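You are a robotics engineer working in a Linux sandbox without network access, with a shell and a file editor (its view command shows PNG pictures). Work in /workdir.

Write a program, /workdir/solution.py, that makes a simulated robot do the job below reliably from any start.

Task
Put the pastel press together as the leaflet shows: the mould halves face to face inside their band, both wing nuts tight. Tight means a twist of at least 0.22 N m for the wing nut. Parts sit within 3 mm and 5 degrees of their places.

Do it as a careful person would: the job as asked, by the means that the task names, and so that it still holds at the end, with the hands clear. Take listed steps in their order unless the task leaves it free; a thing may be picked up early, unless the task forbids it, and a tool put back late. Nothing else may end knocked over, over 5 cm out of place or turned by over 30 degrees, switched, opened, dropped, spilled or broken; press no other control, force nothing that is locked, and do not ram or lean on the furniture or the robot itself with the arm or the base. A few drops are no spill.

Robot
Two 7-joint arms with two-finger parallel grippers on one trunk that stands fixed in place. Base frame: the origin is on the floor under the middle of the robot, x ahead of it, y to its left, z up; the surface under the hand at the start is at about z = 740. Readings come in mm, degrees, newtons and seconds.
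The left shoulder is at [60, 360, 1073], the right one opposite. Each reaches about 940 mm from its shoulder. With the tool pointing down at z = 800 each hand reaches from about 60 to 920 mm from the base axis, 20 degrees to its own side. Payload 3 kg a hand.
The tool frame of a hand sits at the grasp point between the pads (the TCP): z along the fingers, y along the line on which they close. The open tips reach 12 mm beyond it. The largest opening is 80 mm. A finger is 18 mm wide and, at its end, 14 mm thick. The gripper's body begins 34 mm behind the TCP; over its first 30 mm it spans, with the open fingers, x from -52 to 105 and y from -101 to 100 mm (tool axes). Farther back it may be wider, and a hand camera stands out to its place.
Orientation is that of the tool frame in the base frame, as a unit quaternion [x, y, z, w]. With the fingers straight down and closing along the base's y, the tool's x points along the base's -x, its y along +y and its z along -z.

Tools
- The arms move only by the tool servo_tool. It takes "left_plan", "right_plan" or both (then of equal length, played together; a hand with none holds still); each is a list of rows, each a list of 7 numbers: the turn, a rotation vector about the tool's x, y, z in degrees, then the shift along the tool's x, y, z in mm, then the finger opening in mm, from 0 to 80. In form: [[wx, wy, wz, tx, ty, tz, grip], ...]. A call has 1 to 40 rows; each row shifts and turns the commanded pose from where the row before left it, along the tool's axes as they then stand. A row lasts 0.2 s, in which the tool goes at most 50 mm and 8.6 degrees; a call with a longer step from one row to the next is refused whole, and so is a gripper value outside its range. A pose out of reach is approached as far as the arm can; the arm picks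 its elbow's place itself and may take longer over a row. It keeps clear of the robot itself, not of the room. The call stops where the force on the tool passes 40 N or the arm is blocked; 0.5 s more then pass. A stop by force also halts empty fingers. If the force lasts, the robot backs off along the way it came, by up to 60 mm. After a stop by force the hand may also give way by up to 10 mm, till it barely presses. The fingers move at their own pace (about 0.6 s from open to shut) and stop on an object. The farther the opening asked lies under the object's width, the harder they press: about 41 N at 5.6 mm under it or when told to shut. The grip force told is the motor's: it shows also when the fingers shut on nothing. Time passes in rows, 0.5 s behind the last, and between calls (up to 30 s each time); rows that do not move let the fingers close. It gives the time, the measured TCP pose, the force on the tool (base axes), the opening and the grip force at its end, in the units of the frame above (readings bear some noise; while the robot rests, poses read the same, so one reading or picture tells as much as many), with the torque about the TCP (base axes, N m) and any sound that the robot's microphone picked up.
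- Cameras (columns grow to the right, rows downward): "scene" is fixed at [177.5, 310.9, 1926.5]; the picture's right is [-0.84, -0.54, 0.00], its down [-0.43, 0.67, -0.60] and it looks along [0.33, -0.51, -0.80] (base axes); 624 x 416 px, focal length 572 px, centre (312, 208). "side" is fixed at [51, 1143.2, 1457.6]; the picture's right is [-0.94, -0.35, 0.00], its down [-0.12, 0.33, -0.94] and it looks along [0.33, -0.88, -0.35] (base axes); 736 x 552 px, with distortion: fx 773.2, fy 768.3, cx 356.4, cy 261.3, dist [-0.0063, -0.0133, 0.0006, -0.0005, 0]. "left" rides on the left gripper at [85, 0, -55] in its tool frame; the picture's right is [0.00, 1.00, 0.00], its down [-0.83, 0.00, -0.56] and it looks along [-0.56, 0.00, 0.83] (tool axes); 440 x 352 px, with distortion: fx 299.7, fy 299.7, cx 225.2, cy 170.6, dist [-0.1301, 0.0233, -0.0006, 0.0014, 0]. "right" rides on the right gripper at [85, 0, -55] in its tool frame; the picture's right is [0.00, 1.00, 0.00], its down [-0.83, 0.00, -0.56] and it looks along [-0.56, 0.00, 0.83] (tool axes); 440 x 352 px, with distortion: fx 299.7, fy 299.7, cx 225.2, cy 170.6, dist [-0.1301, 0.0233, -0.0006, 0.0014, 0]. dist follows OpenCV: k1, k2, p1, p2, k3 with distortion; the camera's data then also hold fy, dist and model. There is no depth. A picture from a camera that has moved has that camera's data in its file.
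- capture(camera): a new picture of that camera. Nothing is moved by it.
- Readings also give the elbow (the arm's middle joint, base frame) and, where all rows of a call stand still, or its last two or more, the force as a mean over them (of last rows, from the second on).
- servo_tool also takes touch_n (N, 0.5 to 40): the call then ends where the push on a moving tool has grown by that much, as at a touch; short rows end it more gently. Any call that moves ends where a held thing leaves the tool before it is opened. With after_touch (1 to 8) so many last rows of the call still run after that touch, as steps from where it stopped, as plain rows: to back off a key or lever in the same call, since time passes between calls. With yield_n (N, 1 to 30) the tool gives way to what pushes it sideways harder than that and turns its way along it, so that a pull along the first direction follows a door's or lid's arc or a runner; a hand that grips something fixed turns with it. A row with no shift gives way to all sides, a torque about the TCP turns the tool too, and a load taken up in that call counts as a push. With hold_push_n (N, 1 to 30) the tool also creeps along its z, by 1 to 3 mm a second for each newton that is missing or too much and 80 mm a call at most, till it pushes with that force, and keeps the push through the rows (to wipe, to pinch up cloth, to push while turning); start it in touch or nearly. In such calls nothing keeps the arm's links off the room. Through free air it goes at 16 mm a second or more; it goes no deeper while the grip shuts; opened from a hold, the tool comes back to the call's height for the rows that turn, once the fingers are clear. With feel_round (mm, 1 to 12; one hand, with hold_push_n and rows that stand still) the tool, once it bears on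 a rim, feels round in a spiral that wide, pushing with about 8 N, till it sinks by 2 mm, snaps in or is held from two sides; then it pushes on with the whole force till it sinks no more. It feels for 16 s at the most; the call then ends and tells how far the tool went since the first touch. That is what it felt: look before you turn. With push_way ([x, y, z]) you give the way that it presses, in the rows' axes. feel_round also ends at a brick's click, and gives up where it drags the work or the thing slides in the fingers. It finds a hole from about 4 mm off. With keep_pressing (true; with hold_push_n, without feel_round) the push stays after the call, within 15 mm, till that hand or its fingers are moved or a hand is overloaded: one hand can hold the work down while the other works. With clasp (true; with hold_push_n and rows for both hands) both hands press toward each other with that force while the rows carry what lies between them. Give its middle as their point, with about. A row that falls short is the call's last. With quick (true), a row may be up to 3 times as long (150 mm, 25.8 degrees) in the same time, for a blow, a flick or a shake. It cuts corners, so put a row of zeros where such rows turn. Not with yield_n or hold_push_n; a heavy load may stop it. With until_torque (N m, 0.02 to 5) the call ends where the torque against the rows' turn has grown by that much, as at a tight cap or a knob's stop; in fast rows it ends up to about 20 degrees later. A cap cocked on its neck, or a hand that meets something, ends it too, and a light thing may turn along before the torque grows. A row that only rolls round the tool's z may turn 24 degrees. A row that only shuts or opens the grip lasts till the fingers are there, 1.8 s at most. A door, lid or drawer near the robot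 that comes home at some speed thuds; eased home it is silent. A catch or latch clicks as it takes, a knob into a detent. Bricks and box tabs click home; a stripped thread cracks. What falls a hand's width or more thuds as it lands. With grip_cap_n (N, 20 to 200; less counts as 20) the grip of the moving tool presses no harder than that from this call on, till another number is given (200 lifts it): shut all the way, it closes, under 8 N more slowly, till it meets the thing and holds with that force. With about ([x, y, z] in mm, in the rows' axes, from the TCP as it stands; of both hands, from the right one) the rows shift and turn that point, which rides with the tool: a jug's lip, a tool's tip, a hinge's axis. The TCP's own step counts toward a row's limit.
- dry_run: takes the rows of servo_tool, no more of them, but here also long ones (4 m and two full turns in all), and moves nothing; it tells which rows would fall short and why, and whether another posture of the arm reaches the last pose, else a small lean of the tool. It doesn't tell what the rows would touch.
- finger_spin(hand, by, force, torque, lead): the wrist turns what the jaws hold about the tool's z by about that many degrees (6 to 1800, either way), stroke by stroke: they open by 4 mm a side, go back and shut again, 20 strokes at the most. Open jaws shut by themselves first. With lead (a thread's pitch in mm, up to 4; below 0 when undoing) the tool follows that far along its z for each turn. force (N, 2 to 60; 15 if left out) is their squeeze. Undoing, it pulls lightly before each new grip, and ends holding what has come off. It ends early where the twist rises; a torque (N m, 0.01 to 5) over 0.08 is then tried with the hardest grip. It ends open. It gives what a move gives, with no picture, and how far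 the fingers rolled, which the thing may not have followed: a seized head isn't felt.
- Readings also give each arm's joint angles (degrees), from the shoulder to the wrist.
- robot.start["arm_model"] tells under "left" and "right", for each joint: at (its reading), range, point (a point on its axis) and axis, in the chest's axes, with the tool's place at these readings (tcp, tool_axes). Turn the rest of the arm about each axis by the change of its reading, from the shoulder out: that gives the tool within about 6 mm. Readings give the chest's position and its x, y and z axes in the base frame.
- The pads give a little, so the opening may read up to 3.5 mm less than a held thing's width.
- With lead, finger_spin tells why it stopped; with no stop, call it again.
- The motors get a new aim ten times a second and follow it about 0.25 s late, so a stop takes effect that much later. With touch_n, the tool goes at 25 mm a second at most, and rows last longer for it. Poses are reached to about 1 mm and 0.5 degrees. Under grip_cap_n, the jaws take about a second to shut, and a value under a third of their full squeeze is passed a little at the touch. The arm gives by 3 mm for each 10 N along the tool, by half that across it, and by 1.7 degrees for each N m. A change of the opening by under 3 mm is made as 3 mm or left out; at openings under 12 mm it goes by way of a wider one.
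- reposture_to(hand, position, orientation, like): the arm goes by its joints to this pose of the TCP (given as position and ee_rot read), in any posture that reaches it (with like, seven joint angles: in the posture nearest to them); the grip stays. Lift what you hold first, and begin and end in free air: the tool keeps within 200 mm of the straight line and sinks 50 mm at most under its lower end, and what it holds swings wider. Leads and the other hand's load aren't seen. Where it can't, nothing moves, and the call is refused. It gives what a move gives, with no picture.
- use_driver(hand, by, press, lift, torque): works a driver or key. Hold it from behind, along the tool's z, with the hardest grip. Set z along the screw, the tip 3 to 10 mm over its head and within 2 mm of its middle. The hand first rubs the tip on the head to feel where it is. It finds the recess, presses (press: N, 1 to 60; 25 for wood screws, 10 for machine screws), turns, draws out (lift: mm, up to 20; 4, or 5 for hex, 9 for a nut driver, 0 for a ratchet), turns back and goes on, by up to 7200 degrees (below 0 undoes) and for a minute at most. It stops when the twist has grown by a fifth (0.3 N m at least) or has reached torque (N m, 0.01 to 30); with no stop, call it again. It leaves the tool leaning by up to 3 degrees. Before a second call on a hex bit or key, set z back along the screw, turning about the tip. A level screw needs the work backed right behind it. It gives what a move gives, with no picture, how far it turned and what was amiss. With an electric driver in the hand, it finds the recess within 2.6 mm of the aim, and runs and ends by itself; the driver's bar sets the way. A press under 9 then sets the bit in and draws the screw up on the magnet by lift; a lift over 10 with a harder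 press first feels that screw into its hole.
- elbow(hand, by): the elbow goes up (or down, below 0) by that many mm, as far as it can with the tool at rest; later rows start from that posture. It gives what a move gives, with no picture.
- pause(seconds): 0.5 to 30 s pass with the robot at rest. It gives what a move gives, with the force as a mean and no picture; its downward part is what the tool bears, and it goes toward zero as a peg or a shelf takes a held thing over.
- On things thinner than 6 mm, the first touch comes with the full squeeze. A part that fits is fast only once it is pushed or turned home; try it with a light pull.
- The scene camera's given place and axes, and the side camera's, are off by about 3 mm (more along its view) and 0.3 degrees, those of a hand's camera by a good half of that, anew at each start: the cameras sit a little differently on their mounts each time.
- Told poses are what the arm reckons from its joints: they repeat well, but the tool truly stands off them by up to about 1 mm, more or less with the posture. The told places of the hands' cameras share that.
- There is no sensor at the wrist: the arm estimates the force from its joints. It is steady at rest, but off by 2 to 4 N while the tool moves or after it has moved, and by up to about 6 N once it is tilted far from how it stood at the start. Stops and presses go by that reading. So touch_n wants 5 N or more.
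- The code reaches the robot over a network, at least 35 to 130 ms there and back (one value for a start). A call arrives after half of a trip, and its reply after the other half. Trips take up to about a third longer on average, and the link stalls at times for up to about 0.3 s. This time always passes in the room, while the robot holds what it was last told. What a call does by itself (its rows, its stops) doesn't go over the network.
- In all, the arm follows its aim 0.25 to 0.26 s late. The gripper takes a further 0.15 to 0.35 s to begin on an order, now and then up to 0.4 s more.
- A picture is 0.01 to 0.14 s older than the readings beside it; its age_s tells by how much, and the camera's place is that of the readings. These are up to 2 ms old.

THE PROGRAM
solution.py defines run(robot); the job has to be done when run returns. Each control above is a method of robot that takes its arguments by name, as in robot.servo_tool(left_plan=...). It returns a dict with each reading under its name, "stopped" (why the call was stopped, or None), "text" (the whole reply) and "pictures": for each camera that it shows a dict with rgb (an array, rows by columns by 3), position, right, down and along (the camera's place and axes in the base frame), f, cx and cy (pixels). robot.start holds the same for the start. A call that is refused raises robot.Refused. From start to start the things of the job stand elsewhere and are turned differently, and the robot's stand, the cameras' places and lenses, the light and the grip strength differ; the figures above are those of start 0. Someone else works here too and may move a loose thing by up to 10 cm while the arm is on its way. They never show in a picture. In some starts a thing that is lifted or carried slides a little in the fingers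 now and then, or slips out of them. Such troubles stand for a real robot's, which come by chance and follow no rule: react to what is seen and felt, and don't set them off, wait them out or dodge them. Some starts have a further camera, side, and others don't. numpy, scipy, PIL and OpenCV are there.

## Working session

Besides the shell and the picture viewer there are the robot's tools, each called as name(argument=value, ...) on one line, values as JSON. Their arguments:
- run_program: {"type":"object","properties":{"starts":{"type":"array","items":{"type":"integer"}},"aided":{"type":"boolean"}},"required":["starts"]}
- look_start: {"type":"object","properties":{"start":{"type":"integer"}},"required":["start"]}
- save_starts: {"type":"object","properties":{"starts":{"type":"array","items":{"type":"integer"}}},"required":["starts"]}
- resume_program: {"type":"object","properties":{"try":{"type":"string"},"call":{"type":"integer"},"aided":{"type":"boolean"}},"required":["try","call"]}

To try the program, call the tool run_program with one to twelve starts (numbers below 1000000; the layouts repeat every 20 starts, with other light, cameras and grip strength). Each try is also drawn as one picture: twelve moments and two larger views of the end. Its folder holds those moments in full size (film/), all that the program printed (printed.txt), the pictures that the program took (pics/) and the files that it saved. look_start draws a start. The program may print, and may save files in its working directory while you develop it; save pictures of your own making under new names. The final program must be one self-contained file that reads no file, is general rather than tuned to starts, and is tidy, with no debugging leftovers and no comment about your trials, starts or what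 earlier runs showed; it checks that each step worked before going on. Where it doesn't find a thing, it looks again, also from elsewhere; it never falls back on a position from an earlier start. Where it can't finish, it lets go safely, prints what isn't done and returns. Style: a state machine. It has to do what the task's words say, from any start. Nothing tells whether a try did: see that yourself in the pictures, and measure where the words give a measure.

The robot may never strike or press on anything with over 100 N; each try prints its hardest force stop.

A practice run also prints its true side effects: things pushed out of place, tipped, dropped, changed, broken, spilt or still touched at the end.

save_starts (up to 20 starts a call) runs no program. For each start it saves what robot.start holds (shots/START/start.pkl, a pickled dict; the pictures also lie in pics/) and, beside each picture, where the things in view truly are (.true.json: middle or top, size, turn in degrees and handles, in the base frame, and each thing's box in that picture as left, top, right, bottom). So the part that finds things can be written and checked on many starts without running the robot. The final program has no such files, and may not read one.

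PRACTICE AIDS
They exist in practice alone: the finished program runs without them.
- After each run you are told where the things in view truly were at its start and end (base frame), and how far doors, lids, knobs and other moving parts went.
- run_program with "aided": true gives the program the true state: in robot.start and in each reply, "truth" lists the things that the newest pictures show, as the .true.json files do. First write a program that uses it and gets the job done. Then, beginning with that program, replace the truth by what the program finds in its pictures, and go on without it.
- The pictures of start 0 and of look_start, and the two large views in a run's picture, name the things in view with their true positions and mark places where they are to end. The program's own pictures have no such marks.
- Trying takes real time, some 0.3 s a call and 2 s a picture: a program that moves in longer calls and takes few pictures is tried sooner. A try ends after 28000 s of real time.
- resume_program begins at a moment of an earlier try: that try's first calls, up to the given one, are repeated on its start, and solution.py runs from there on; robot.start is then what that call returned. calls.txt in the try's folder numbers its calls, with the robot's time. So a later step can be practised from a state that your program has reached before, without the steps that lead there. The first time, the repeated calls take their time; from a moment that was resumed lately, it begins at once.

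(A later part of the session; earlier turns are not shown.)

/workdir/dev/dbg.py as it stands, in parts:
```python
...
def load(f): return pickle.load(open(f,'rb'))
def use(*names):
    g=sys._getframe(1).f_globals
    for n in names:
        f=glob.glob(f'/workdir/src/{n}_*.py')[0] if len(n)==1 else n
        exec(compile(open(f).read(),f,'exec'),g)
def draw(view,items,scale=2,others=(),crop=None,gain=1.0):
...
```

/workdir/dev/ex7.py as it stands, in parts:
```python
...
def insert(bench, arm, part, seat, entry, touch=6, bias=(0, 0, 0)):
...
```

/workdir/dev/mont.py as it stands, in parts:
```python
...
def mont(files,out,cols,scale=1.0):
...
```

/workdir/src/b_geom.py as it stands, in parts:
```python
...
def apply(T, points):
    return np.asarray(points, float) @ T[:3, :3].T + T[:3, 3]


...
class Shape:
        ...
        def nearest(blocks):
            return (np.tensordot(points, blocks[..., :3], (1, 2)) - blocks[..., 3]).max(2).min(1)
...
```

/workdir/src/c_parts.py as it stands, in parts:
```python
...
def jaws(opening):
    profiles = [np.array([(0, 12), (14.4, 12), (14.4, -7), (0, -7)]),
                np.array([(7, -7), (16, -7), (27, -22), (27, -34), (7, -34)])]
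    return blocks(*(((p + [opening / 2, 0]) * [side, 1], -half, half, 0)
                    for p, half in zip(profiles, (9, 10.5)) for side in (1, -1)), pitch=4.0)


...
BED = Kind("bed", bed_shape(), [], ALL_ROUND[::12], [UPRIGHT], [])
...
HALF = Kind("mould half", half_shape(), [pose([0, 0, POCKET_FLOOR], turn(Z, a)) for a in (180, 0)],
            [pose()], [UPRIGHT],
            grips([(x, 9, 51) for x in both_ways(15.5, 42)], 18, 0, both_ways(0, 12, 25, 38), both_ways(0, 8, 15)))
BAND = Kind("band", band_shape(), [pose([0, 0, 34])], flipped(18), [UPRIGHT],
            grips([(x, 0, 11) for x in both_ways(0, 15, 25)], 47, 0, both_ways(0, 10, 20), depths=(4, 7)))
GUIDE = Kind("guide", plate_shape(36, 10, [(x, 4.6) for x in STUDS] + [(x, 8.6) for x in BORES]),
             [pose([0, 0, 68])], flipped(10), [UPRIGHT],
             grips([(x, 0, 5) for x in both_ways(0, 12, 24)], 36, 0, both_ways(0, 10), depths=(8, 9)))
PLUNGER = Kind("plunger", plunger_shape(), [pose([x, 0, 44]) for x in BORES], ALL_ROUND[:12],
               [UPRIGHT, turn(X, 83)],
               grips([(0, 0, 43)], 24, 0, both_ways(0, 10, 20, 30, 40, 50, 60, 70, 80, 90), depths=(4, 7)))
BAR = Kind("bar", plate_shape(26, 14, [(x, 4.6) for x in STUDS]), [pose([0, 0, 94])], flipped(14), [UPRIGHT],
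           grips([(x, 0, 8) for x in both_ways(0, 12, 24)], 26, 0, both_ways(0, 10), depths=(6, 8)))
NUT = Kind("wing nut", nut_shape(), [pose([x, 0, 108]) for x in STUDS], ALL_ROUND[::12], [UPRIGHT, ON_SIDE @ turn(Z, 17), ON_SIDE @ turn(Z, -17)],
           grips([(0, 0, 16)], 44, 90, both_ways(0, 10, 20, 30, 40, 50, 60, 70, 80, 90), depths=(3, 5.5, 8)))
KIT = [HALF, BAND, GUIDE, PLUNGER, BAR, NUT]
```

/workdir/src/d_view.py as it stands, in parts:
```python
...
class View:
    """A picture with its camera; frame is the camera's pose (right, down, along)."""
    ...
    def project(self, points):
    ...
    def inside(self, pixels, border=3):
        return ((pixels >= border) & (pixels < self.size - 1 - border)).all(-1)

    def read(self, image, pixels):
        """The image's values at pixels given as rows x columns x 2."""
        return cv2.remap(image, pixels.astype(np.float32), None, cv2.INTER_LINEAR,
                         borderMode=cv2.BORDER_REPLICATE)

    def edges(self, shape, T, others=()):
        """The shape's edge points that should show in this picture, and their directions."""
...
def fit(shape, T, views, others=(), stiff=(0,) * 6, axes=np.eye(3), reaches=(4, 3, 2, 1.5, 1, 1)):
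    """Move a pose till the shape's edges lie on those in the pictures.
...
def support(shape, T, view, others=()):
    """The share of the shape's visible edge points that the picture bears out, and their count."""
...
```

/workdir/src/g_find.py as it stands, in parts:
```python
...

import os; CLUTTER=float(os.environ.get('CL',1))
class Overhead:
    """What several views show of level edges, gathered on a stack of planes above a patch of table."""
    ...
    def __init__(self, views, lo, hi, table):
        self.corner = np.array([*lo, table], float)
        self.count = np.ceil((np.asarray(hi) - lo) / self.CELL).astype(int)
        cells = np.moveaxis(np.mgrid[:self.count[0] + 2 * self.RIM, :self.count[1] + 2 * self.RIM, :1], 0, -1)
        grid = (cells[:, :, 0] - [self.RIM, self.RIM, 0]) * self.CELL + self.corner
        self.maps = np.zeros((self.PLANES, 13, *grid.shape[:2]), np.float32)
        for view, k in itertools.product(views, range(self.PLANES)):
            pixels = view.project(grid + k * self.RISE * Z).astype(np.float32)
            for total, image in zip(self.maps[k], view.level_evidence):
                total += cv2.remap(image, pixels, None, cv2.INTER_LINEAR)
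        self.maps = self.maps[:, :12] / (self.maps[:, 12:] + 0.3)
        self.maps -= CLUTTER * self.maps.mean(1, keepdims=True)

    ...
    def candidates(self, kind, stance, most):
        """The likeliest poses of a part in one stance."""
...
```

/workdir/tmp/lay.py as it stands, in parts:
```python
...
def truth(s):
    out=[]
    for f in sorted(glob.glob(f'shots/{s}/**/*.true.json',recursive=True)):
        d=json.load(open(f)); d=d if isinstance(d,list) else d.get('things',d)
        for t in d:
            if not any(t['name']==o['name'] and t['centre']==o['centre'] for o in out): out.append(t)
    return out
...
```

```bash
cd /workdir && cat dev/log.py dev/mk.sh dev/show.py dev/dbg.py dev/det.py dev/ex14.py tmp/lay.py
```

```text
# ---- development hooks
import pickle as _pk, time as _tm
np.set_printoptions(precision=2, suppress=True, linewidth=200)
_LOG = open('log.txt', 'w'); _N = [0, 0]
def log(*a):
    print(*a, file=_LOG, flush=True)
def fmt(T):
    y, l = yaw_and_lean(T[:3, :3]); return f'{T[:3,3].round(2)} yaw {y:.2f} lean {l[:2].round(2)}'
def pfmt(T):
    return f'{T[:3,3].round(2)} rv {rotvec(T[:3,:3]).round(2)}'
_servo = Arm.servo
def _logged_servo(self, path, **o):
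    ok = _servo(self, path, **o)
    E = self.tool[:3, 3] - path[-1][:3, 3]; r = rotvec(self.tool[:3, :3] @ path[-1][:3, :3].T)
    log(f'  [{_N[1]}] {self.side[0]} n{len(path)} {o or ""} -> {fmt(self.tool)} err {E} {r} F {self.force} Tq {self.torque} gap {self.gap} ', self.extra)
    return ok
Arm.servo = _logged_servo
_read = Arm.read
def _logged_read(self, reply):
    _read(self, reply)
    self.extra = [l[:260] for l in reply.get('text', '').split('\n') if not l.startswith(('left', 'right', 'chest', 'clock'))] or ''
    self.truth = reply.get('truth'); self.clock = reply.get('clock')
Arm.read = _logged_read
class Spy:
    def __init__(self, robot):
        self._r = robot; self.start = robot.start; self.Refused = robot.Refused; self.last = None
    def __getattr__(self, name):
        f = getattr(self._r, name)
        def call(**k):
            _N[1] += 1; self.last = f(**k); return self.last
        return call
_look = Arm.look
def _logged_look(self):
    read = self.tool; v = _look(self); v.tool = self.tool; r = self.robot.last; _N[0] += 1; v.n = _N[0]; v.truth = r.get('truth')
    _pk.dump(dict(pic=r['pictures'][self.side], tool=v.tool, frame=v.frame, gap=self.gap, truth=v.truth, read=read,
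                  parts=[(p.kind.name, p.pose, p in self.held) for p in self.bench.parts]), open(f'v{_N[0]:03d}.pkl', 'wb'))
    log(f'  [{_N[1]}] look v{_N[0]} tool-read {(v.tool - read)[:3,3]}')
    return v
Arm.look = _logged_look
NAMES = {'mould half': HALF, 'steel mould band': BAND, 'red plunger guide': GUIDE, 'beech plunger': PLUNGER, 'black press bar': BAR, 'wing nut': NUT, 'press bed': BED, 'press leaflet': LEAFLET}
def from_truth(t):
    k = NAMES[t['name']]; R = turn(Z, t['yaw'])
    if k is LEAFLET: return Part(k, pose([*t['centre'][:2], 740], R) @ pose([0, -96.5, 0]))
    if t['tilt'] > 45: R = R @ turn(X, t['tilt'])
    mid = k.shape.middle.copy()
    if k is BED: mid[2] = 61
    return Part(k, pose(np.array(t['centre']) - R @ mid, R))

def save_state(bench, arm, name):
    _pk.dump(dict(parts=[(p.kind.name, p.pose, p.seat, arm.held.get(p)) for p in bench.parts], mount=arm.mount, offset=arm.offset, opening=arm.opening), open(f'state_{name}.pkl', 'wb')); log('STATE', name, 'call', _N[1])
#!/bin/bash
cd /workdir; cat src/[a-z]_*.py "$@" > solution.py; python3 -c "import ast;ast.parse(open('solution.py').read())"
import sys; sys.path.insert(0,'/workdir/dev')
from dbg import *
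use('a','b','c','d')
K={k.name:k for k in KIT+[BED,LEAFLET]}
def getview(f):
    d=load(f); v=View(d['pic'],d['frame'],[(jaws(round(d['gap'])),d['tool'])]); v.tool=d['tool']; v.d=d; return v
if __name__=='__main__':
    run,scale,cols=sys.argv[1],float(sys.argv[2]),int(sys.argv[3]); ims=[]
    for n in sys.argv[4:]:
        over=n.endswith('o'); v=getview(glob.glob(f'runs/{run}*/v{int(n.rstrip("o")):03d}.pkl')[0])
        items=[(K[k].shape,T) for k,T,h in v.d['parts']] if over else []
        im=draw(v,items,scale,items,gain=min(2.5,215/np.percentile(v.rgb,97))); cv2.putText(im,n,(4,16),0,.6,(0,255,255),2); ims.append(im)
    mont(ims,'tmp/m.png',cols)
import sys,pickle,glob,json,time
sys.path.insert(0,'/workdir/dev')
from mont import mont
def load(f): return pickle.load(open(f,'rb'))
def use(*names):
    g=sys._getframe(1).f_globals
    for n in names:
        f=glob.glob(f'/workdir/src/{n}_*.py')[0] if len(n)==1 else n
        exec(compile(open(f).read(),f,'exec'),g)
def draw(view,items,scale=2,others=(),crop=None,gain=1.0):
    import cv2,numpy as np
    im=cv2.resize(np.clip(view.rgb[...,::-1]*gain,0,255).astype(np.uint8),None,fx=scale,fy=scale,interpolation=cv2.INTER_CUBIC)
    cols=[(0,255,0),(0,0,255),(255,255,0),(255,0,255),(0,255,255),(255,128,0)];allp=[]
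    for k,(sh,T) in enumerate(items):
        p,_=view.edges(sh,T,others)
        q=(view.project(p@T[:3,:3].T+T[:3,3])+.5)*scale-.5;allp.append(q)
        for u in q: cv2.circle(im,(int(round(u[0]*8)),int(round(u[1]*8))),8,cols[k%6],-1,cv2.LINE_AA,3)
    if crop:
        q=np.vstack(allp);c=q.mean(0) if len(q) else np.array(im.shape[1::-1])/2
        x=int(np.clip(c[0]-crop[0]/2,0,max(0,im.shape[1]-crop[0])));y=int(np.clip(c[1]-crop[1]/2,0,max(0,im.shape[0]-crop[1])))
        im=im[y:y+crop[1],x:x+crop[0]]
    return im
import sys; sys.path.insert(0,'/workdir/dev'); sys.path.insert(0,'/workdir/tmp')
from dbg import *
use('a','b','c','d','e','f','g')
from lay import truth
np.set_printoptions(precision=2,suppress=True,linewidth=200)
NAMES = {'mould half': HALF, 'steel mould band': BAND, 'red plunger guide': GUIDE, 'beech plunger': PLUNGER, 'black press bar': BAR, 'wing nut': NUT, 'press bed': BED}
def oldviews(d):
    vs=[]; mounts={}
    for n in range(8):
        r=load(f'{d}/s{n}.pkl'); pic=r['pic']
        if r['side'] not in mounts: mounts[r['side']]=true_mount(pic,MOUNT)
        tool=told_frame(pic)@inv(MOUNT); m=mounts[r['side']]; m=MOUNT if m is None else m
        vs.append(View(pic,tool@m,[(jaws(80),tool)]))
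    return vs
if __name__=='__main__':
  for d in sys.argv[1:]:
    d=glob.glob(f'runs/00[78]_start{d}')[0]; s=int(d.split('start')[1])%20; TR=[t for t in truth(s) if t['name'] in NAMES]
    vs=oldviews(d); t0=time.time(); O=Overhead(vs,(430,-780),(920,260),740); t1=time.time()
    print(d,round(t1-t0,1))
    for kind in [BED]+KIT:
        C=sorted([c for st in kind.stances for c in O.candidates(kind,st,8)],key=lambda c:-c[0])[:10]; r=''
        for sc,T in C:
            m=apply(T,kind.shape.middle); hit=[t for t in TR if NAMES[t['name']] is kind and np.linalg.norm(m[:2]-t['centre'][:2])<12]
            r+=f" {sc:.2f}{'*' if hit else ''}"
        print('  ',kind.name,r)
    print(round(time.time()-t1,1))


def run(robot):
    robot = Spy(robot); bench = Bench(); arm = Arm(robot, 'right', bench); left = Arm(robot, 'left', bench)
    for a, ys in ((left, (10, 170)), (arm, (-150, -310, -470, -630))):
        log('cal', a.calibrate(), a.mount[:3, 3], fmt(a.tool))
        for x, slant, y in [(570, 10, y) for y in ys] + [(790, 25, y) for y in ys[::-1]]:
            a.travel(a.aimed_at(np.array([x, y, 750.]), 320, 0, slant)); a.look()
        if a is left: a.travel(pose([420, 300, 1030], downward(0)))
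import json,glob,numpy as np
def truth(s):
    out=[]
    for f in sorted(glob.glob(f'shots/{s}/**/*.true.json',recursive=True)):
        d=json.load(open(f)); d=d if isinstance(d,list) else d.get('things',d)
        for t in d:
            if not any(t['name']==o['name'] and t['centre']==o['centre'] for o in out): out.append(t)
    return out
if __name__=='__main__':
  for t in truth(0): print({k:v for k,v in t.items() if k!='box'})
  for s in range(20):
    T=truth(s); r=f'{s:2d} '
    for t in T:
        if t['name']=='press bed': r+=f"bed {t['centre'][0]:.0f},{t['centre'][1]:.0f} "
    for t in T:
        if t['name']=='mould half':
            x,y,z=t['centre']; r+=f"| {x:.0f},{y:.0f},{z:.0f} yaw {t['yaw']:.0f} R{np.hypot(x-60,y+360):.0f} L{np.hypot(x-60,y-360):.0f} "
    print(r)
```

```bash
cd /workdir && cat dev/ex6.py dev/ex7.py dev/ex10.py dev/ex12.py dev/ex13.py; cat dev/lg.sh dev/st.py
```

```text
def refit(bench, part, views, stiff=(0, 0, 0, 0, 0, 0), axes=np.eye(3), tag=''):
    T = fit(part.kind.shape, part.pose, views, bench.sights(part), stiff, axes)
    log(f'FIT {tag} {part.kind.name} {pfmt(T)} d {(T-part.pose)[:3,3]} dr {rotvec(T[:3,:3]@part.pose[:3,:3].T)}', [np.round(support(part.kind.shape, T, v, bench.sights(part)), 2) for v in views])
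    part.pose = T

def in_hand(bench, arm, part):
    v = arm.look()
    refit(bench, part, [v], (0.5, 20, 0.5, 20, 0.5, 20), v.tool[:3, :3], 'hand')
    arm.held[part] = inv(v.tool) @ part.pose
    log('H', pfmt(arm.held[part]))
    return v

def pick(bench, arm, part, G, width, extra=14):
    arm.opening = width + extra
    arm.travel(part.pose @ G @ pose([0, 0, -45]))
    v = arm.look(); refit(bench, part, [v], (0, 0, 5, 20, 20, 0))
    goal = part.pose @ G
    arm.move(goal @ pose([0, 0, -25])); arm.move(goal, 8, touch_n=8)
    arm.set_opening(0)
    arm.held[part] = inv(G)
    arm.move(shifted(arm.aim, 35 * Z), 10)
    in_hand(bench, arm, part)

def setup(robot):
    robot = Spy(robot); bench = Bench(); arm = Arm(robot, 'right', bench); left = Arm(robot, 'left', bench)
    T = robot.start['truth'] + robot.capture(camera='scene')['truth']
    for t in T:
        if t['name'] in NAMES:
            p = from_truth(t)
            if not any(q.kind is p.kind and np.linalg.norm(q.middle - p.middle) < 3 for q in bench.parts): bench.parts.append(p)
    bench.bed = [p for p in bench.parts if p.kind is BED][0]
    log('cal', arm.calibrate(), arm.mount[:3, 3])
    return robot, bench, arm, left

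def bed_look(bench, arm, yaw=90):
    vs = []
    for p, d, s in ((Z * 40, 190, 20), (Z * 60, 170, 42)):
        arm.travel(arm.aimed_at(apply(bench.bed.pose, p), d, yaw, s)); vs.append(arm.look())
    refit(bench, bench.bed, vs, (0, 0, 0, 3000, 3000, 0))
    return vs

def let_go(arm, opening):
    arm.set_opening(opening); arm.held = {}
    arm.move(shifted(arm.aim, 45 * Z), 10)


def rel(bench, part): log('REL', part.kind.name, pfmt(inv(bench.bed.pose) @ part.pose))

def choose(bench, arm, part, seat, release=5, yaws=(90, -90)):
    best = None
    for tw, tw2 in itertools.product(part.kind.twins, repeat=2):
        if (part.pose @ tw)[2, 2] < .9 or tw2[2, 2] < 0: continue
        for g in part.kind.grips:
            if abs(g.tool[2, 2]) < .999 or (best and g.cost >= best[0]): continue
            T = bench.bed.pose @ seat @ tw2 @ g.tool
            if min(abs(wrap(yaw_and_lean(T[:3, :3])[0] - y)) for y in yaws) > 5: continue
            P = part.pose @ tw @ g.tool
            if arm.kin.posture(P) is None or arm.kin.posture(T) is None: continue
            if clearance(hand(T, g.width + release), bench.obstacles(part)) > .5 and clearance(hand(P, g.width + 14), bench.obstacles(part)) > 1:
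                best = g.cost, g, tw, tw2
    part.pose = part.pose @ best[2]
    return best[1], seat @ best[3]

def insert(bench, arm, part, seat, entry, touch=6):
    def goal(h): return shifted(bench.bed.pose @ seat @ inv(arm.held[part]), h * Z)
    arm.travel(goal(entry + 8))
    v = in_hand(bench, arm, part)
    refit(bench, bench.bed, [v], (2, 2, 20, 3000, 3000, 20))
    arm.move(goal(entry + 3), 10); arm.settle(goal(entry + 3)); rel(bench, part)
    v = in_hand(bench, arm, part); rel(bench, part)
    arm.move(goal(-4), 3, touch_n=touch); rel(bench, part)
    left = (arm.tool - goal(0))[2, 3]
    if left > 2.5:
        arm.look()
        arm.servo([arm.aim] * 3, hold_push_n=8, feel_round=3); rel(bench, part)
        arm.look()
        arm.move(shifted(arm.aim, -Z * ((arm.tool - goal(0))[2, 3] + 4)), 3, touch_n=8); rel(bench, part)

def run(robot):
    robot, bench, arm, left = setup(robot)
    left.travel(pose([420, 300, 1030], downward(0)))
    bed_look(bench, arm)
    def of(kind): return [p for p in bench.parts if p.kind is kind]
    for k, part in enumerate(of(HALF)):
        g, seat = choose(bench, arm, part, HALF.seats[k] if k == 0 else pose([0, 18.5, 14]))
        pick(bench, arm, part, g.tool, 18)
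        insert(bench, arm, part, seat, 6 if k == 0 else 0)
        let_go(arm, 23)
        v = arm.look(); refit(bench, part, [v]); rel(bench, part)
    save_state(bench, arm, 'squeeze')
    R = arm.aim[:3, :3]; x = apply(inv(bench.bed.pose), arm.aim[:3, 3])[0]
    def at_(y, z): return pose(apply(bench.bed.pose, [x, y, z]), R)
    arm.opening = 72
    arm.move(at_(9, 110)); arm.move(at_(9, 52), 6, touch_n=8)
    for gap in (58, 52, 46, 40, 36):
        arm.opening = gap; arm.servo([at_((gap - 36) / 2, 52)] * 3); arm.look()
    arm.set_opening(0); arm.look()
    arm.set_opening(42); arm.look()
    arm.set_opening(0)
    let_go(arm, 50); arm.look()
    save_state(bench, arm, 'halves')


def resume(robot, f):
    import base64
    robot = Spy(robot); bench = Bench(); S = _pk.loads(base64.b64decode(f))
    K = {k.name: k for k in KIT + [BED, LEAFLET]}
    arm = Arm.__new__(Arm); arm.robot, arm.side, arm.bench = robot, 'right', bench
    st = dict(S['start']); arm.kin = Kinematics(st, 'right'); arm.held = {}; arm.opening = S['opening']
    arm.mount, arm.offset = S['mount'], S['offset']
    for n, T, seat, H in S['parts']:
        p = Part(K[n], T); p.seat = seat; bench.parts.append(p)
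        if H is not None: arm.held[p] = H
    bench.bed = [p for p in bench.parts if p.kind is BED][0]
    arm.read(robot.pause(seconds=0.5)); arm.aim = arm.tool
    return robot, bench, arm

def settle(self, T, key=np.zeros(3)):
    """key: point in the tool's axes"""
    for k in range(4):
        miss = (apply(T, key) - apply(self.tool, key)) * [1, 1, 0]
        spin = rotvec(T[:3, :3] @ self.tool[:3, :3].T)[2]
        log('   miss', miss, round(spin, 2))
        if np.linalg.norm(miss) < 0.2 and abs(spin) < 0.2:
            break
        A = pose(self.aim[:3, 3] + 0.8 * miss, turn(Z, 0.6 * spin * (abs(spin) > .2)) @ self.aim[:3, :3])
        self.servo([A, A])

def insert(bench, arm, part, seat, entry, touch=6, bias=(0, 0, 0)):
    def goal(h): return shifted(bench.bed.pose @ seat @ inv(arm.held[part]), h * Z + bias)
    arm.travel(goal(entry + 8))
    v = in_hand(bench, arm, part)
    refit(bench, bench.bed, [v], (2, 2, 20, 3000, 3000, 20))
    arm.move(goal(entry + 3), 10); settle(arm, goal(entry + 3), arm.held[part][:3, 3]); rel(bench, part)
    v = in_hand(bench, arm, part); rel(bench, part)
    arm.move(shifted(arm.aim, -(entry + 8) * Z), 4, touch_n=touch); rel(bench, part)
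    left = (arm.tool - goal(0))[2, 3]
    if left > 2.5:
        arm.look()
        arm.servo([arm.aim] * 3, hold_push_n=8, feel_round=3); rel(bench, part)
        arm.look()
        arm.aim = arm.tool
        arm.move(shifted(arm.aim, -Z * ((arm.tool - goal(0))[2, 3] + 4)), 3, touch_n=8); rel(bench, part)

def run(robot):
    robot, bench, arm = resume(robot, STATE)
    def of(kind): return [p for p in bench.parts if p.kind is kind]
    for p, s in zip(of(HALF), HALF.seats): p.pose = bench.bed.pose @ s
    for kind, entry in ((BAND, 35), (GUIDE, 54), (PLUNGER, 35), (BAR, 28)):
        for part, seat in zip(of(kind), kind.seats):
            g, seat = choose(bench, arm, part, seat, 8)
            pick(bench, arm, part, g.tool, g.width)
            save_state(bench, arm, 'held_' + kind.name)
            insert(bench, arm, part, seat, entry)
            let_go(arm, g.width + 8)
            v = arm.look(); refit(bench, part, [v]); rel(bench, part)
        save_state(bench, arm, kind.name)


def roll(arm, degrees, sink=0, step=18, **o):
    n = int(np.ceil(abs(degrees) / step))
    return arm.servo([arm.aim @ pose([0, 0, sink * k / n], turn(Z, degrees * k / n)) for k in range(1, n + 1)], **o)

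def run(robot):
    robot, bench, arm = resume(robot, STATE)
    def of(kind): return [p for p in bench.parts if p.kind is kind]
    of(BAR)[0].pose = bench.bed.pose @ BAR.seats[0]
    retruth(robot, bench, NUT)
    part = of(NUT)[0]
    vs = inspect(bench, arm, part)
    G = pose([0, 0, 16], downward(90))
    if abs(wrap(yaw_and_lean((part.pose @ G)[:3, :3])[0] - 30)) > 90: G = G @ pose(R=turn(Z, 180))
    pick(bench, arm, part, G, 44, 12)
    def goal(h): 
        H = arm.held[part]
        R = swing((downward(110) @ H[:3, :3])[:, 2], Z) @ downward(110)
        return pose(apply(bench.bed.pose, [-70, 0, 122 + h]) - R @ H[:3, 3], R)
    arm.travel(goal(8))
    v = in_hand(bench, arm, part); refit(bench, bench.bed, [v], (2, 2, 20, 3000, 3000, 20))
    arm.move(goal(3)); settle(arm, goal(3), arm.held[part][:3, 3]); rel(bench, part)
    v = in_hand(bench, arm, part); rel(bench, part)
    save_state(bench, arm, 'over')
    arm.move(shifted(arm.aim, -12 * Z), 2, touch_n=6); rel(bench, part); arm.look()
    for k in range(4):
        roll(arm, 180, 0.625, until_torque=0.3); rel(bench, part)
        arm.look(); log([t for t in robot.last['truth'] if 'nut' in t['name']])
        arm.set_opening(54); arm.look(); log([t for t in robot.last['truth'] if 'nut' in t['name']])
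        roll(arm, -180, 0, 22.5)
        arm.set_opening(0)
    save_state(bench, arm, 'started')
    for k in range(1):
        r = robot.finger_spin(hand='right', by=720, lead=1.25, torque=0.3); log(r['text'])
        arm.read(r); arm.aim = arm.tool; arm.opening = arm.gap
        arm.look(); log([t for t in robot.last['truth'] if 'nut' in t['name']])


def fork_at(bench, x, yaw): return pose(apply(bench.bed.pose, [x, 0, 108 + 16]), downward(yaw))
def yaw_of(arm): return yaw_and_lean(arm.tool[:3, :3])[0]
def sweep(arm, bench, x, y0, y1, step=22.5, **o):
    n = int(np.ceil(abs(y1 - y0) / step))
    return arm.servo([fork_at(bench, x, y0)] + [fork_at(bench, x, y0 + (y1 - y0) * k / n) for k in range(1, n + 1)], **o)

def run_down(robot, bench, arm, x, w, tight):
    y = 30 + wrap(w - 28 - 30, 180)
    arm.opening = 56
    arm.move(fork_at(bench, x, yaw_of(arm))); sweep(arm, bench, x, yaw_of(arm), y)
    for k in range(20):
        arm.opening = 28
        if not sweep(arm, bench, x, y, -95, until_torque=0.28): break
        arm.opening = 56; y = 107
        sweep(arm, bench, x, -95, y)
    arm.look(); log([t for t in robot.last['truth'] if 'nut' in t['name']])
    y = yaw_of(arm)
    for k in range(30):
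        if y < -100:
            arm.opening = 56; sweep(arm, bench, x, y, y + 202); arm.opening = 28; sweep(arm, bench, x, y + 202, y + 180); y += 180
        sweep(arm, bench, x, y, y - 5); y -= 5; t0 = arm.torque[2]
        arm.servo([arm.aim] * 3); log('TQ', round(y, 1), round(yaw_of(arm), 1), t0, arm.torque[2], arm.gap)
        if arm.torque[2] > tight: break
    arm.look(); log([t for t in robot.last['truth'] if 'nut' in t['name']])
    sweep(arm, bench, x, y, y + 10); arm.set_opening(56); log('TQ open', arm.torque[2])
    arm.look(); log([t for t in robot.last['truth'] if 'nut' in t['name']])
    arm.move(shifted(arm.aim, 50 * Z))

def tilted(part, t, h):
    a = unit(part.pose[:3, 2] * [1, 1, 0]); side = np.cross(Z, a)
    z = -np.sin(np.radians(t)) * a - np.cos(np.radians(t)) * Z
    x = np.cross(side, z)
    if x[2] < 0 or (t == 0 and abs(wrap(heading(-x) - 30)) > 90): x, side = -x, -side
    p = apply(part.pose, [0, 0, 15]); p[2] = 751 + h + 12 * np.cos(np.radians(t)) + 9 * np.sin(np.radians(t))
    return pose(p, np.stack([x, side, z], 1))

def rollof(part): log('ROLL', np.degrees(np.arcsin(part.pose[2, 0])).round(1))

def level_pick(bench, arm, part, t):
    arm.opening = 26
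    arm.travel(tilted(part, t, 40)); v = arm.look(); refit(bench, part, [v], (0, 0, 5, 0, 0, 0)); rollof(part)
    r = np.degrees(np.arcsin(part.pose[2, 0]))
    foot = part.middle * [1, 1, 0] + Z * 751
    L = pose(foot, turn(part.pose[:3, 2], -r * np.sign(part.pose[2, 1]))) @ pose(-foot) @ part.pose
    part.pose = shifted(L, Z * (759.8 - L[2, 3])); rollof(part)
    arm.move(tilted(part, t, 20)); arm.move(tilted(part, t, 11.2), 2, touch_n=8)
    arm.move(tilted(part, t, 16)); arm.set_opening(56)
    for k in range(3):
        v = arm.look(); refit(bench, part, [v], (0, 0, 5, 0, 0, 0)); rollof(part); arm.robot.pause(seconds=1.5)
    arm.move(tilted(part, t, 1.5), 3, touch_n=8)
    arm.set_opening(0); arm.held[part] = inv(arm.tool) @ part.pose
    arm.move(shifted(arm.aim, 30 * Z), 10)
    v = arm.look(); refit(bench, part, [v]); arm.held[part] = inv(v.tool) @ part.pose

def put(bench, arm, part, R, spot):
    goal = bench.resting(part.kind.shape, R, spot) @ inv(arm.held[part])
    log('Q', fmt(goal), arm.kin.posture(goal), clearance(hand(goal, 56), bench.obstacles(part)))
    arm.travel(shifted(goal, 12 * Z)); in_hand(bench, arm, part)
    arm.move(shifted(goal, 0 * Z), 2, touch_n=8); arm.look()
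    arm.set_opening(56); arm.held = {}; arm.look()
    arm.move(arm.aim @ pose([0, 0, -45]))

def run(robot):
    robot, bench, arm = resume(robot, STATE)
    arm.held = {}
    n1, part = [p for p in bench.parts if p.kind is NUT]
    arm.set_opening(56)
    run_down(robot, bench, arm, -70, yaw_of(arm) + 90, 0.1)
    n1.pose = bench.bed.pose @ NUT.seats[0]
    save_state(bench, arm, 'one')
    vs = inspect(bench, arm, part); refit(bench, part, vs)
    level_pick(bench, arm, part, 0)
    put(bench, arm, part, turn(Z, 90 - heading(part.pose[:3, 2])) @ part.pose[:3, :3], np.array([600, -480, 0.]))
    save_state(bench, arm, 'moved')
    vs = inspect(bench, arm, part); refit(bench, part, vs); rollof(part)
    level_pick(bench, arm, part, 40)
    up = part.pose[:3, 2]
    put(bench, arm, part, turn(unit(np.cross(up, Z)), angle(up, Z) - 20) @ part.pose[:3, :3], part.middle)
    part.pose = bench.resting(part.kind.shape, swing(part.pose[:3, 2], Z) @ part.pose[:3, :3], part.middle)
    v = arm.look(); refit(bench, part, [v], (0, 0, 5, 20, 20, 0))
    save_state(bench, arm, 'up')


def find(robot, bench, arm, part):
    t = min([t for t in robot.capture(camera='right')['truth'] + robot.capture(camera='scene')['truth'] if 'nut' in t['name']], key=lambda t: t['centre'][2])
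    part.pose = from_truth(t).pose; vs = []
    for y in (55, 125):
        arm.travel(arm.aimed_at(part.middle, 135, y, 28)); vs.append(arm.look())
    c = [fit(NUT.shape, part.pose @ pose(R=turn(Z, r)), vs) for r in (-17, 0, 17)]
    part.pose = max(c, key=lambda T: sum(support(NUT.shape, T, v)[0] for v in vs)); refit(bench, part, vs); rollof(part)
    log('FOUND', t['centre'], t['tilt'])
    return t['tilt'] < 45

def tilted(part, t, h, zc):
    a = unit(part.pose[:3, 2] * [1, 1, 0]); side = np.cross(Z, a)
    s, c = np.sin(np.radians(t)), np.cos(np.radians(t))
    z = -s * a - c * Z
    x = np.cross(side, z)
    if x @ a > 0: x, side = -x, -side
    p = apply(part.pose, [0, 0, zc - (8.5 * c - 12 * s)]); p[2] = 751 + h + 12 * c + 8.5 * s
    return pose(p, np.stack([x, side, z], 1))

def run(robot):
    robot, bench, arm = resume(robot, STATE)
    n1, part = [p for p in bench.parts if p.kind is NUT]
    trials = [(20, -1, 21), (25, -1, 20), (30, -1, 19.5), (20, 0.5, 21), (15, 0, 22), (20, -1, 19), (20, -1, 23)]
    for k, (t, h, zc) in enumerate(trials):
        if find(robot, bench, arm, part): break
        arm.opening = 56
        arm.travel(tilted(part, t, 20, zc)); arm.move(tilted(part, t, h, zc), 4)
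        arm.set_opening(0); arm.held[part] = inv(arm.tool) @ part.pose; g0 = arm.gap; z0 = arm.tool[2, 3] - tilted(part, t, 0, zc)[2, 3]
        P = arm.aim
        ok = arm.move(shifted(P, 14 * Z), 5); ok = ok and arm.servo([shifted(P, 14 * Z + 10 * X * (j % 2)) for j in range(7)]); arm.look()
        log('TRIAL', t, h, zc, 'z', round(z0, 1), 'gap', g0, arm.gap, ok, arm.force)
        if ok and k < len(trials) - 1:
            arm.move(shifted(P, 1.5 * Z), 3)
        elif ok:
            up = part.pose[:3, 2]
            put(bench, arm, part, turn(unit(np.cross(up, Z)), angle(up, Z) - 25) @ part.pose[:3, :3], part.middle); continue
        arm.set_opening(56); arm.held = {}
        arm.move(arm.aim @ pose([0, 0, -45]))
    for r in (25, 30, 35, 40, 45):
        if not find(robot, bench, arm, part): break
        G = pose([0, 0, 17], downward(90))
        if abs(wrap(yaw_and_lean((part.pose @ G)[:3, :3])[0] - 30)) > 90: G = G @ pose(R=turn(Z, 180))
        arm.opening = 56; arm.travel(shifted(part.pose @ G, 30 * Z)); arm.move(part.pose @ G, 5); arm.set_opening(0); arm.held[part] = inv(G)
        arm.move(shifted(arm.aim, 20 * Z))
        R = downward(90) @ turn(Y, r); R = R if R[2, 0] > 0 else downward(90) @ turn(Y, -r)
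        log('RESIDUAL', r)
        put(bench, arm, part, R @ arm.held[part][:3, :3], np.array([600, -480, 0.]))
#!/bin/bash
cat /workdir/runs/$1*/log.txt | grep -v "look v" | sed 's/ err \[[^]]*\] \[[^]]*\]//; s/\[ */[/g; s/  */ /g; s/array//g; s/(right hand): the force on the tool changed by as much as was asked.*/touch/' | cut -c1-${2:-220}
import sys,pickle,base64,glob
S=pickle.load(open(glob.glob(f'/workdir/runs/{sys.argv[1]}*/state_{sys.argv[2]}.pkl')[0],'rb'))
st=pickle.load(open(f'/workdir/shots/{sys.argv[3]}/start.pkl','rb')); S['start']={k:st[k] for k in ('arm_model','chest position','chest axes')}
open('/workdir/tmp/state.py','w').write('\nSTATE = %r\n'%base64.b64encode(pickle.dumps(S)))
```

```bash
cd /workdir && python3 dev/show.py 019_start205 0.9 4 3 4 1 2 12 11 10 9 5 6 7 8 && python3 - <<'E'
import sys; sys.path.insert(0,'tmp')
from lay import truth
for t in truth(5): print({k:v for k,v in t.items() if k!='box'})
E
ls shots start0/pics; cat dev/mont.py
```

```text
{'name': 'mould half', 'centre': [801.0, 16.0, 781.0], 'size': [98.0, 22.0, 60.0], 'yaw': 59.0, 'tilt': 0, 'foot_top_z': [751.0, 811.0]}
{'name': 'mould half', 'centre': [743.0, 16.0, 781.0], 'size': [98.0, 22.0, 60.0], 'yaw': -90.0, 'tilt': 0, 'foot_top_z': [751.0, 811.0]}
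{'name': 'steel mould band', 'centre': [588.0, 20.0, 760.0], 'size': [109.0, 47.0, 18.0], 'yaw': -90.0, 'tilt': 0, 'foot_top_z': [751.0, 769.0]}
{'name': 'red plunger guide', 'centre': [588.0, -250.0, 764.0], 'size': [168.0, 36.0, 10.0], 'yaw': -90.0, 'tilt': 0, 'foot_top_z': [759.0, 769.0]}
{'name': 'beech plunger', 'centre': [762.0, -392.0, 776.0], 'size': [24.0, 24.0, 51.0], 'yaw': -32.0, 'tilt': 0, 'foot_top_z': [751.0, 802.0]}
{'name': 'beech plunger', 'centre': [635.0, -506.0, 776.0], 'size': [24.0, 24.0, 51.0], 'yaw': -129.0, 'tilt': 0, 'foot_top_z': [751.0, 802.0]}
{'name': 'beech plunger', 'centre': [791.0, -656.0, 751.0], 'size': [24.0, 24.0, 51.0], 'yaw': 67.0, 'tilt': 83, 'foot_top_z': [735.0, 766.0]}
{'name': 'black press bar', 'centre': [683.0, -505.0, 758.0], 'size': [168.0, 26.0, 14.0], 'yaw': -90.0, 'tilt': 0, 'foot_top_z': [751.0, 765.0]}
{'name': 'wing nut', 'centre': [567.0, -409.0, 760.0], 'size': [44.0, 18.0, 23.0], 'yaw': -46.0, 'tilt': 90, 'foot_top_z': [744.0, 775.0]}
{'name': 'wing nut', 'centre': [535.0, -524.0, 760.0], 'size': [44.0, 18.0, 23.0], 'yaw': 105.0, 'tilt': 90, 'foot_top_z': [744.0, 775.0]}
{'name': 'press board', 'centre': [673.0, -250.0, 752.0], 'size': [760.0, 320.0, 25.0], 'yaw': -90.0, 'tilt': 0, 'foot_top_z': [740.0, 765.0]}
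{'name': 'press bed', 'centre': [733.0, -250.0, 812.0], 'size': [180.0, 90.0, 122.0], 'yaw': -90.0, 'tilt': 0, 'foot_top_z': [751.0, 873.0]}
shots:
0
1
10
11
12
13
14
15
16
17
18
19
2
3
4
5
6
7
8
9

start0/pics:
000_left.json
000_left.png
000_right.json
000_right.png
000_scene.json
000_scene.png
000_side.json
000_side.png
import sys,cv2,numpy as np
def mont(files,out,cols,scale=1.0):
    ims=[cv2.imread(f) if isinstance(f,str) else f for f in files]
    ims=[cv2.resize(i,None,fx=scale,fy=scale,interpolation=cv2.INTER_CUBIC if scale>1 else cv2.INTER_AREA) for i in ims]
    h=max(i.shape[0] for i in ims);w=max(i.shape[1] for i in ims)
    rows=(len(ims)+cols-1)//cols
    o=np.zeros((rows*h,cols*w,3),np.uint8)
    for k,i in enumerate(ims):
        o[k//cols*h:k//cols*h+i.shape[0],k%cols*w:k%cols*w+i.shape[1]]=i
    cv2.imwrite(out,o)
if __name__=='__main__':
    mont(sys.argv[4:],sys.argv[1],int(sys.argv[2]),float(sys.argv[3]))
```

View /workdir/tmp/m.png

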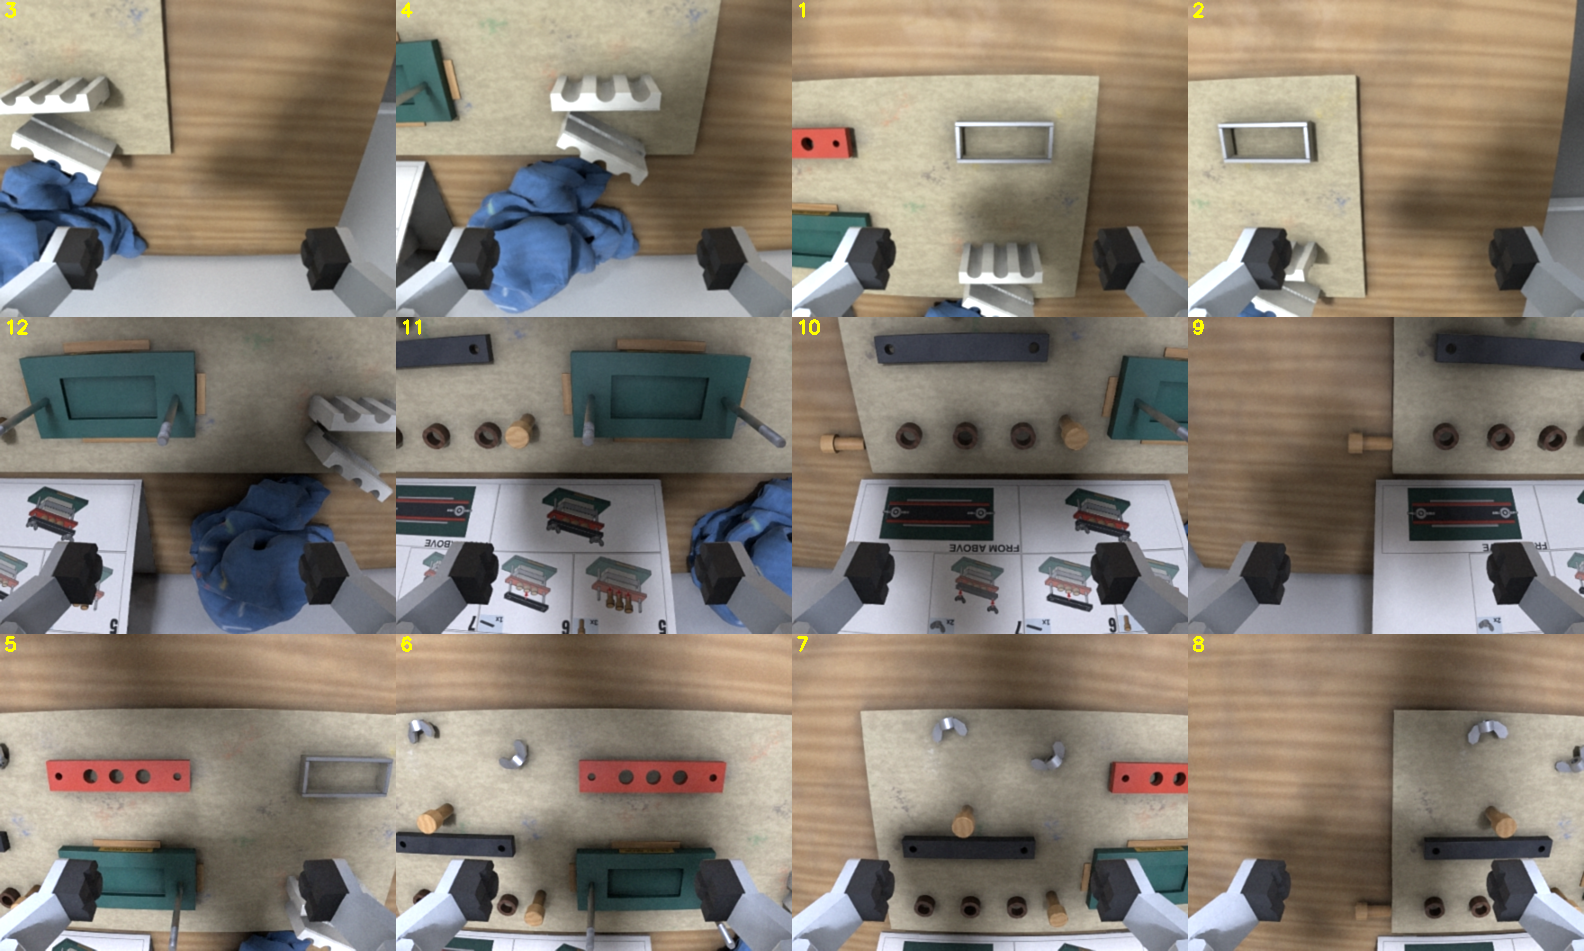

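```bash
cd /workdir && python3 - <<'E'
s=open('src/g_find.py').read()
s=s.replace("import os; CLUTTER=float(os.environ.get('CL',1))\n","")
s=s.replace("self.maps -= CLUTTER * self.maps.mean(1, keepdims=True)","self.maps -= 0.8 * self.maps.mean(1, keepdims=True)")
s+='''

def best_views(shape, T, views, others, most=4):
    """The views that show most of a shape, and from nearest."""
    middle = apply(T, shape.middle)
    near = [v for v in views if v.inside(v.project(middle), -40)]
    worth = [len(v.edges(shape, T, others)[0]) / np.linalg.norm(v.eye - middle) for v in near]
    return [near[k] for k in np.argsort(worth)[::-1][:most] if worth[k] > 0.3 * max(worth)]


def likeness(shape, T, views, others=()):
    """The share of a shape's visible edges that the views bear out together."""
    shares, counts = np.array([(0, 20)] + [support(shape, T, view, others) for view in views]).T
    return shares @ counts / counts.sum()


def confirmed(shape, guess, views, others, stiff=(0,) * 6):
    """The fitted pose near a guess, and its likeness."""
    views = best_views(shape, guess, views, others)
    T = fit(shape, guess, views, others, stiff)
    return likeness(shape, T, views, others), T
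'''
open('src/g_find.py','w').write(s)
E
cat > dev/det2.py <<'E'
import sys; sys.path.insert(0,'/workdir/dev'); sys.path.insert(0,'/workdir/tmp')
from dbg import *
use('a','b','c','d','e','f','g')
from lay import truth
np.set_printoptions(precision=2,suppress=True,linewidth=200)
NAMES = {'mould half': HALF, 'steel mould band': BAND, 'red plunger guide': GUIDE, 'beech plunger': PLUNGER, 'black press bar': BAR, 'wing nut': NUT, 'press bed': BED}
def getview(f):
    d=load(f); v=View(d['pic'],d['frame'],[(jaws(round(d['gap'])),d['tool'])]); v.tool=d['tool']; v.d=d; return v
def views(s): return [getview(f) for f in sorted(glob.glob(f'runs/019_start{s}/v*.pkl'))]
if __name__=='__main__':
  for s in map(int,sys.argv[1:]):
    TR=[t for t in truth(s%20) if t['name'] in NAMES]
    vs=views(s); t0=time.time(); O=Overhead(vs,(430,-780),(920,260),740); t1=time.time()
    print(s,round(t1-t0,1))
    for kind in [BED]+KIT:
        C=sorted([c for st in kind.stances for c in O.candidates(kind,st,8)],key=lambda c:-c[0])[:10]; r=''
        for sc,T in C:
            l,T=confirmed(kind.shape,T,vs,[])
            m=apply(T,kind.shape.middle); hit=[t for t in TR if NAMES[t['name']] is kind and np.linalg.norm(m[:2]-t['centre'][:2])<12]
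            r+=f" {sc*100:.0f}/{l*100:.0f}{'*' if hit else ''}"
        print('  ',kind.name[:6].ljust(6),r)
    print(round(time.time()-t1,1))
E
export OMP_NUM_THREADS=1 OPENBLAS_NUM_THREADS=1; (python3 dev/det2.py 203 205 208 210 > tmp/o1 &  python3 dev/det2.py 211 213 214 218 > tmp/o2; wait); cat tmp/o1 tmp/o2
```

```text
203 3.5
   bed     44/82* 31/47 31/45 30/30 28/41 27/30 27/19 26/32
   mould   45/69* 36/24 36/26 35/26 35/73* 35/33 35/24 35/24
   band    47/65* 42/32 40/32 37/30 36/42* 35/30 33/29 32/23
   guide   46/64* 33/43 32/46 32/31 31/42 30/49 26/29 26/21
   plunge  52/68* 48/70* 40/71* 38/20 35/32 34/36 34/24 34/27 34/25 34/23
   bar     48/83* 39/54 39/51 35/45 34/53 34/58 34/35 33/45
   wing n  41/73* 38/71* 34/71* 34/72* 33/28 32/27 30/28 29/37 29/32 29/33
4.2
205 2.5
   bed     47/66* 33/32 33/36 31/40 30/38 30/36 29/26 28/32
   mould   42/66* 37/21 37/27 36/71* 36/24 35/23 35/28 35/25
   band    49/63* 42/31 40/32 37/30 37/48 36/44* 35/29 34/29
   guide   47/66* 33/45 31/39 31/43 31/30 28/35 25/42 25/36
   plunge  51/62* 50/56* 43/55* 37/31 36/28 35/31 35/27 34/34 34/25 33/26
   bar     50/67* 39/32 38/53 37/49 36/41 34/39 34/43 32/42
   wing n  38/51* 37/53* 32/44* 32/46* 31/26 31/25 31/27 30/29 30/30 30/33
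4.1
208 2.5
   bed     47/84* 33/26 33/26 32/46 30/40 30/34 29/37 28/23
   mould   41/81* 38/29 38/28 37/28 36/31 35/25 34/26 33/26
   band    49/71* 42/24 41/22 38/38 37/30 36/38 36/28 33/38
   guide   47/77* 33/49 33/42 32/52 30/43 28/34 28/39 26/35
   plunge  52/70* 50/62* 49/72* 37/29 37/28 36/32 35/32 34/34 34/21 34/25
   bar     49/64* 41/58 38/61 36/38* 35/59 35/43 34/59 33/36
   wing n  38/67* 36/66* 32/27 30/27 30/30 30/38 30/33 30/27 30/29 30/32
4.0
210 2.4
   bed     47/79* 34/44 33/36 32/39 31/42 29/27 29/31* 29/36
   mould   45/73* 42/71* 39/24 38/27 37/25 36/23 36/24 35/25
   band    47/58* 42/23 41/22 37/46* 36/20 36/23 36/35 35/26
   guide   47/61* 33/39 31/28 31/43 29/33* 29/31 26/39 25/32
   plunge  52/63* 48/66* 45/64* 39/30 37/22 34/29 34/21 33/30 33/38 32/18
   bar     49/72* 40/31 40/56 36/54 34/56 34/35 34/52 34/47
   wing n  39/62* 39/64* 34/64* 32/24 31/62* 31/23 31/33 30/29 30/33 30/28
4.1
211 3.5
   bed     47/79* 33/40 32/40 31/42 31/45 29/41 29/39 28/28
   mould   44/72* 37/25 37/27 37/22 35/23 34/22 34/78* 34/46
   band    46/75* 41/26 40/23 36/33 36/23 35/38 34/34 32/24
   guide   47/68* 33/48 32/42 31/31 30/41 29/41 26/40 26/26
   plunge  52/69* 50/70* 39/52* 38/26 36/29 34/36 34/30 34/31 34/27 34/26
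   bar     50/77* 40/52 38/38 35/55 35/36 35/53 34/39 34/50
   wing n  39/66* 38/70* 37/66* 35/70* 31/28 31/33 30/33 30/24 30/28 30/34
3.9
213 2.5
   bed     48/77* 35/23 33/41 33/42 32/43 31/41 30/32 30/29
   mould   43/72* 40/82* 39/25 38/29 37/30 36/30 36/24 34/27
   band    46/54* 42/30 41/32 37/31 37/27 36/24 33/26 33/35*
   guide   46/75* 32/32 32/53 32/50 29/41 29/44* 27/25 26/21
   plunge  53/58* 51/68* 50/60* 38/26 37/31 35/32 35/31 35/27 34/28 34/23
   bar     52/74* 41/58 39/56 37/35 35/51 35/49 35/36 34/44
   wing n  38/61* 37/69* 37/68* 34/61* 32/22 31/33 30/27 30/30 30/28 30/24
4.4
214 2.5
   bed     46/80* 33/46 32/24 32/48 31/34 29/21 28/33 28/34
   mould   42/68* 39/72* 38/26 37/30 37/32 36/30 34/21 34/18
   band    50/49* 42/26 40/24 36/22 36/29 34/32 32/34 32/26
   guide   47/75* 34/57 31/45 30/56 30/44 29/30 26/17 26/26
   plunge  51/70* 51/63* 46/54* 36/32 35/33 35/38 34/35 34/26 33/30 33/28
   bar     44/38* 40/59 37/43 34/30 34/62 33/35 33/41 33/61
   wing n  39/61* 38/61* 34/45* 34/43* 31/23 30/34 30/21 30/28 30/27 30/29
3.9
218 2.4
   bed     44/80 31/31 30/44 30/46 30/32 28/39 26/20 25/38
   mould   40/70* 35/25 35/28 35/25 35/23 35/27 34/26 34/27
   band    48/49* 42/30 40/31 36/29 35/24 32/35 32/31 32/23
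   guide   47/62* 32/42 32/44 31/43 30/42 30/37 27/20 25/40
   plunge  51/69* 48/71* 47/67* 38/26 35/26 34/25 34/23 34/33 33/26 32/24
   bar     47/80* 39/48 38/62 34/62 34/40 33/40 32/51 31/55
   wing n  39/70* 35/71* 35/68* 33/28 32/28 32/26 30/63* 30/35 29/26 29/31
3.8
```

```bash
cd /workdir && cat > tmp/x.py <<'E'
import sys; sys.path.insert(0,'/workdir/dev')
from det2 import *
ims=[]
for s,ns in ((208,(1,4,12)),(218,(1,4,12)),(214,(1,5,6))):
    vs=views(s)
    for t in truth(s%20):
        if t['name'] in('mould half','press bed','black press bar','steel mould band'): print(s,t['name'],t['centre'],t['yaw'],t['tilt'])
    for n in ns: ims.append(draw(vs[n-1],[],1.1))
mont(ims,'tmp/m.png',3)
E
python3 tmp/x.py
```

```text
208 mould half [814.0, 108.0, 781.0] -100.0 0
208 mould half [703.0, 166.0, 781.0] -60.0 0
208 steel mould band [546.0, 79.0, 760.0] -166.0 0
208 black press bar [654.0, -490.0, 758.0] -80.0 0
208 press bed [733.0, -200.0, 812.0] -90.0 0
218 mould half [853.0, -12.0, 781.0] 97.0 0
218 mould half [748.0, 70.0, 781.0] -111.0 0
218 steel mould band [555.0, 23.0, 759.0] 176.0 10
218 black press bar [730.0, -545.0, 758.0] -111.0 0
214 mould half [792.0, 63.0, 781.0] -138.0 0
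214 mould half [675.0, -4.0, 781.0] -147.0 0
214 steel mould band [556.0, -4.0, 760.0] 26.0 0
214 black press bar [682.0, -686.0, 756.0] 168.0 18
214 press bed [733.0, -300.0, 812.0] -90.0 0
```

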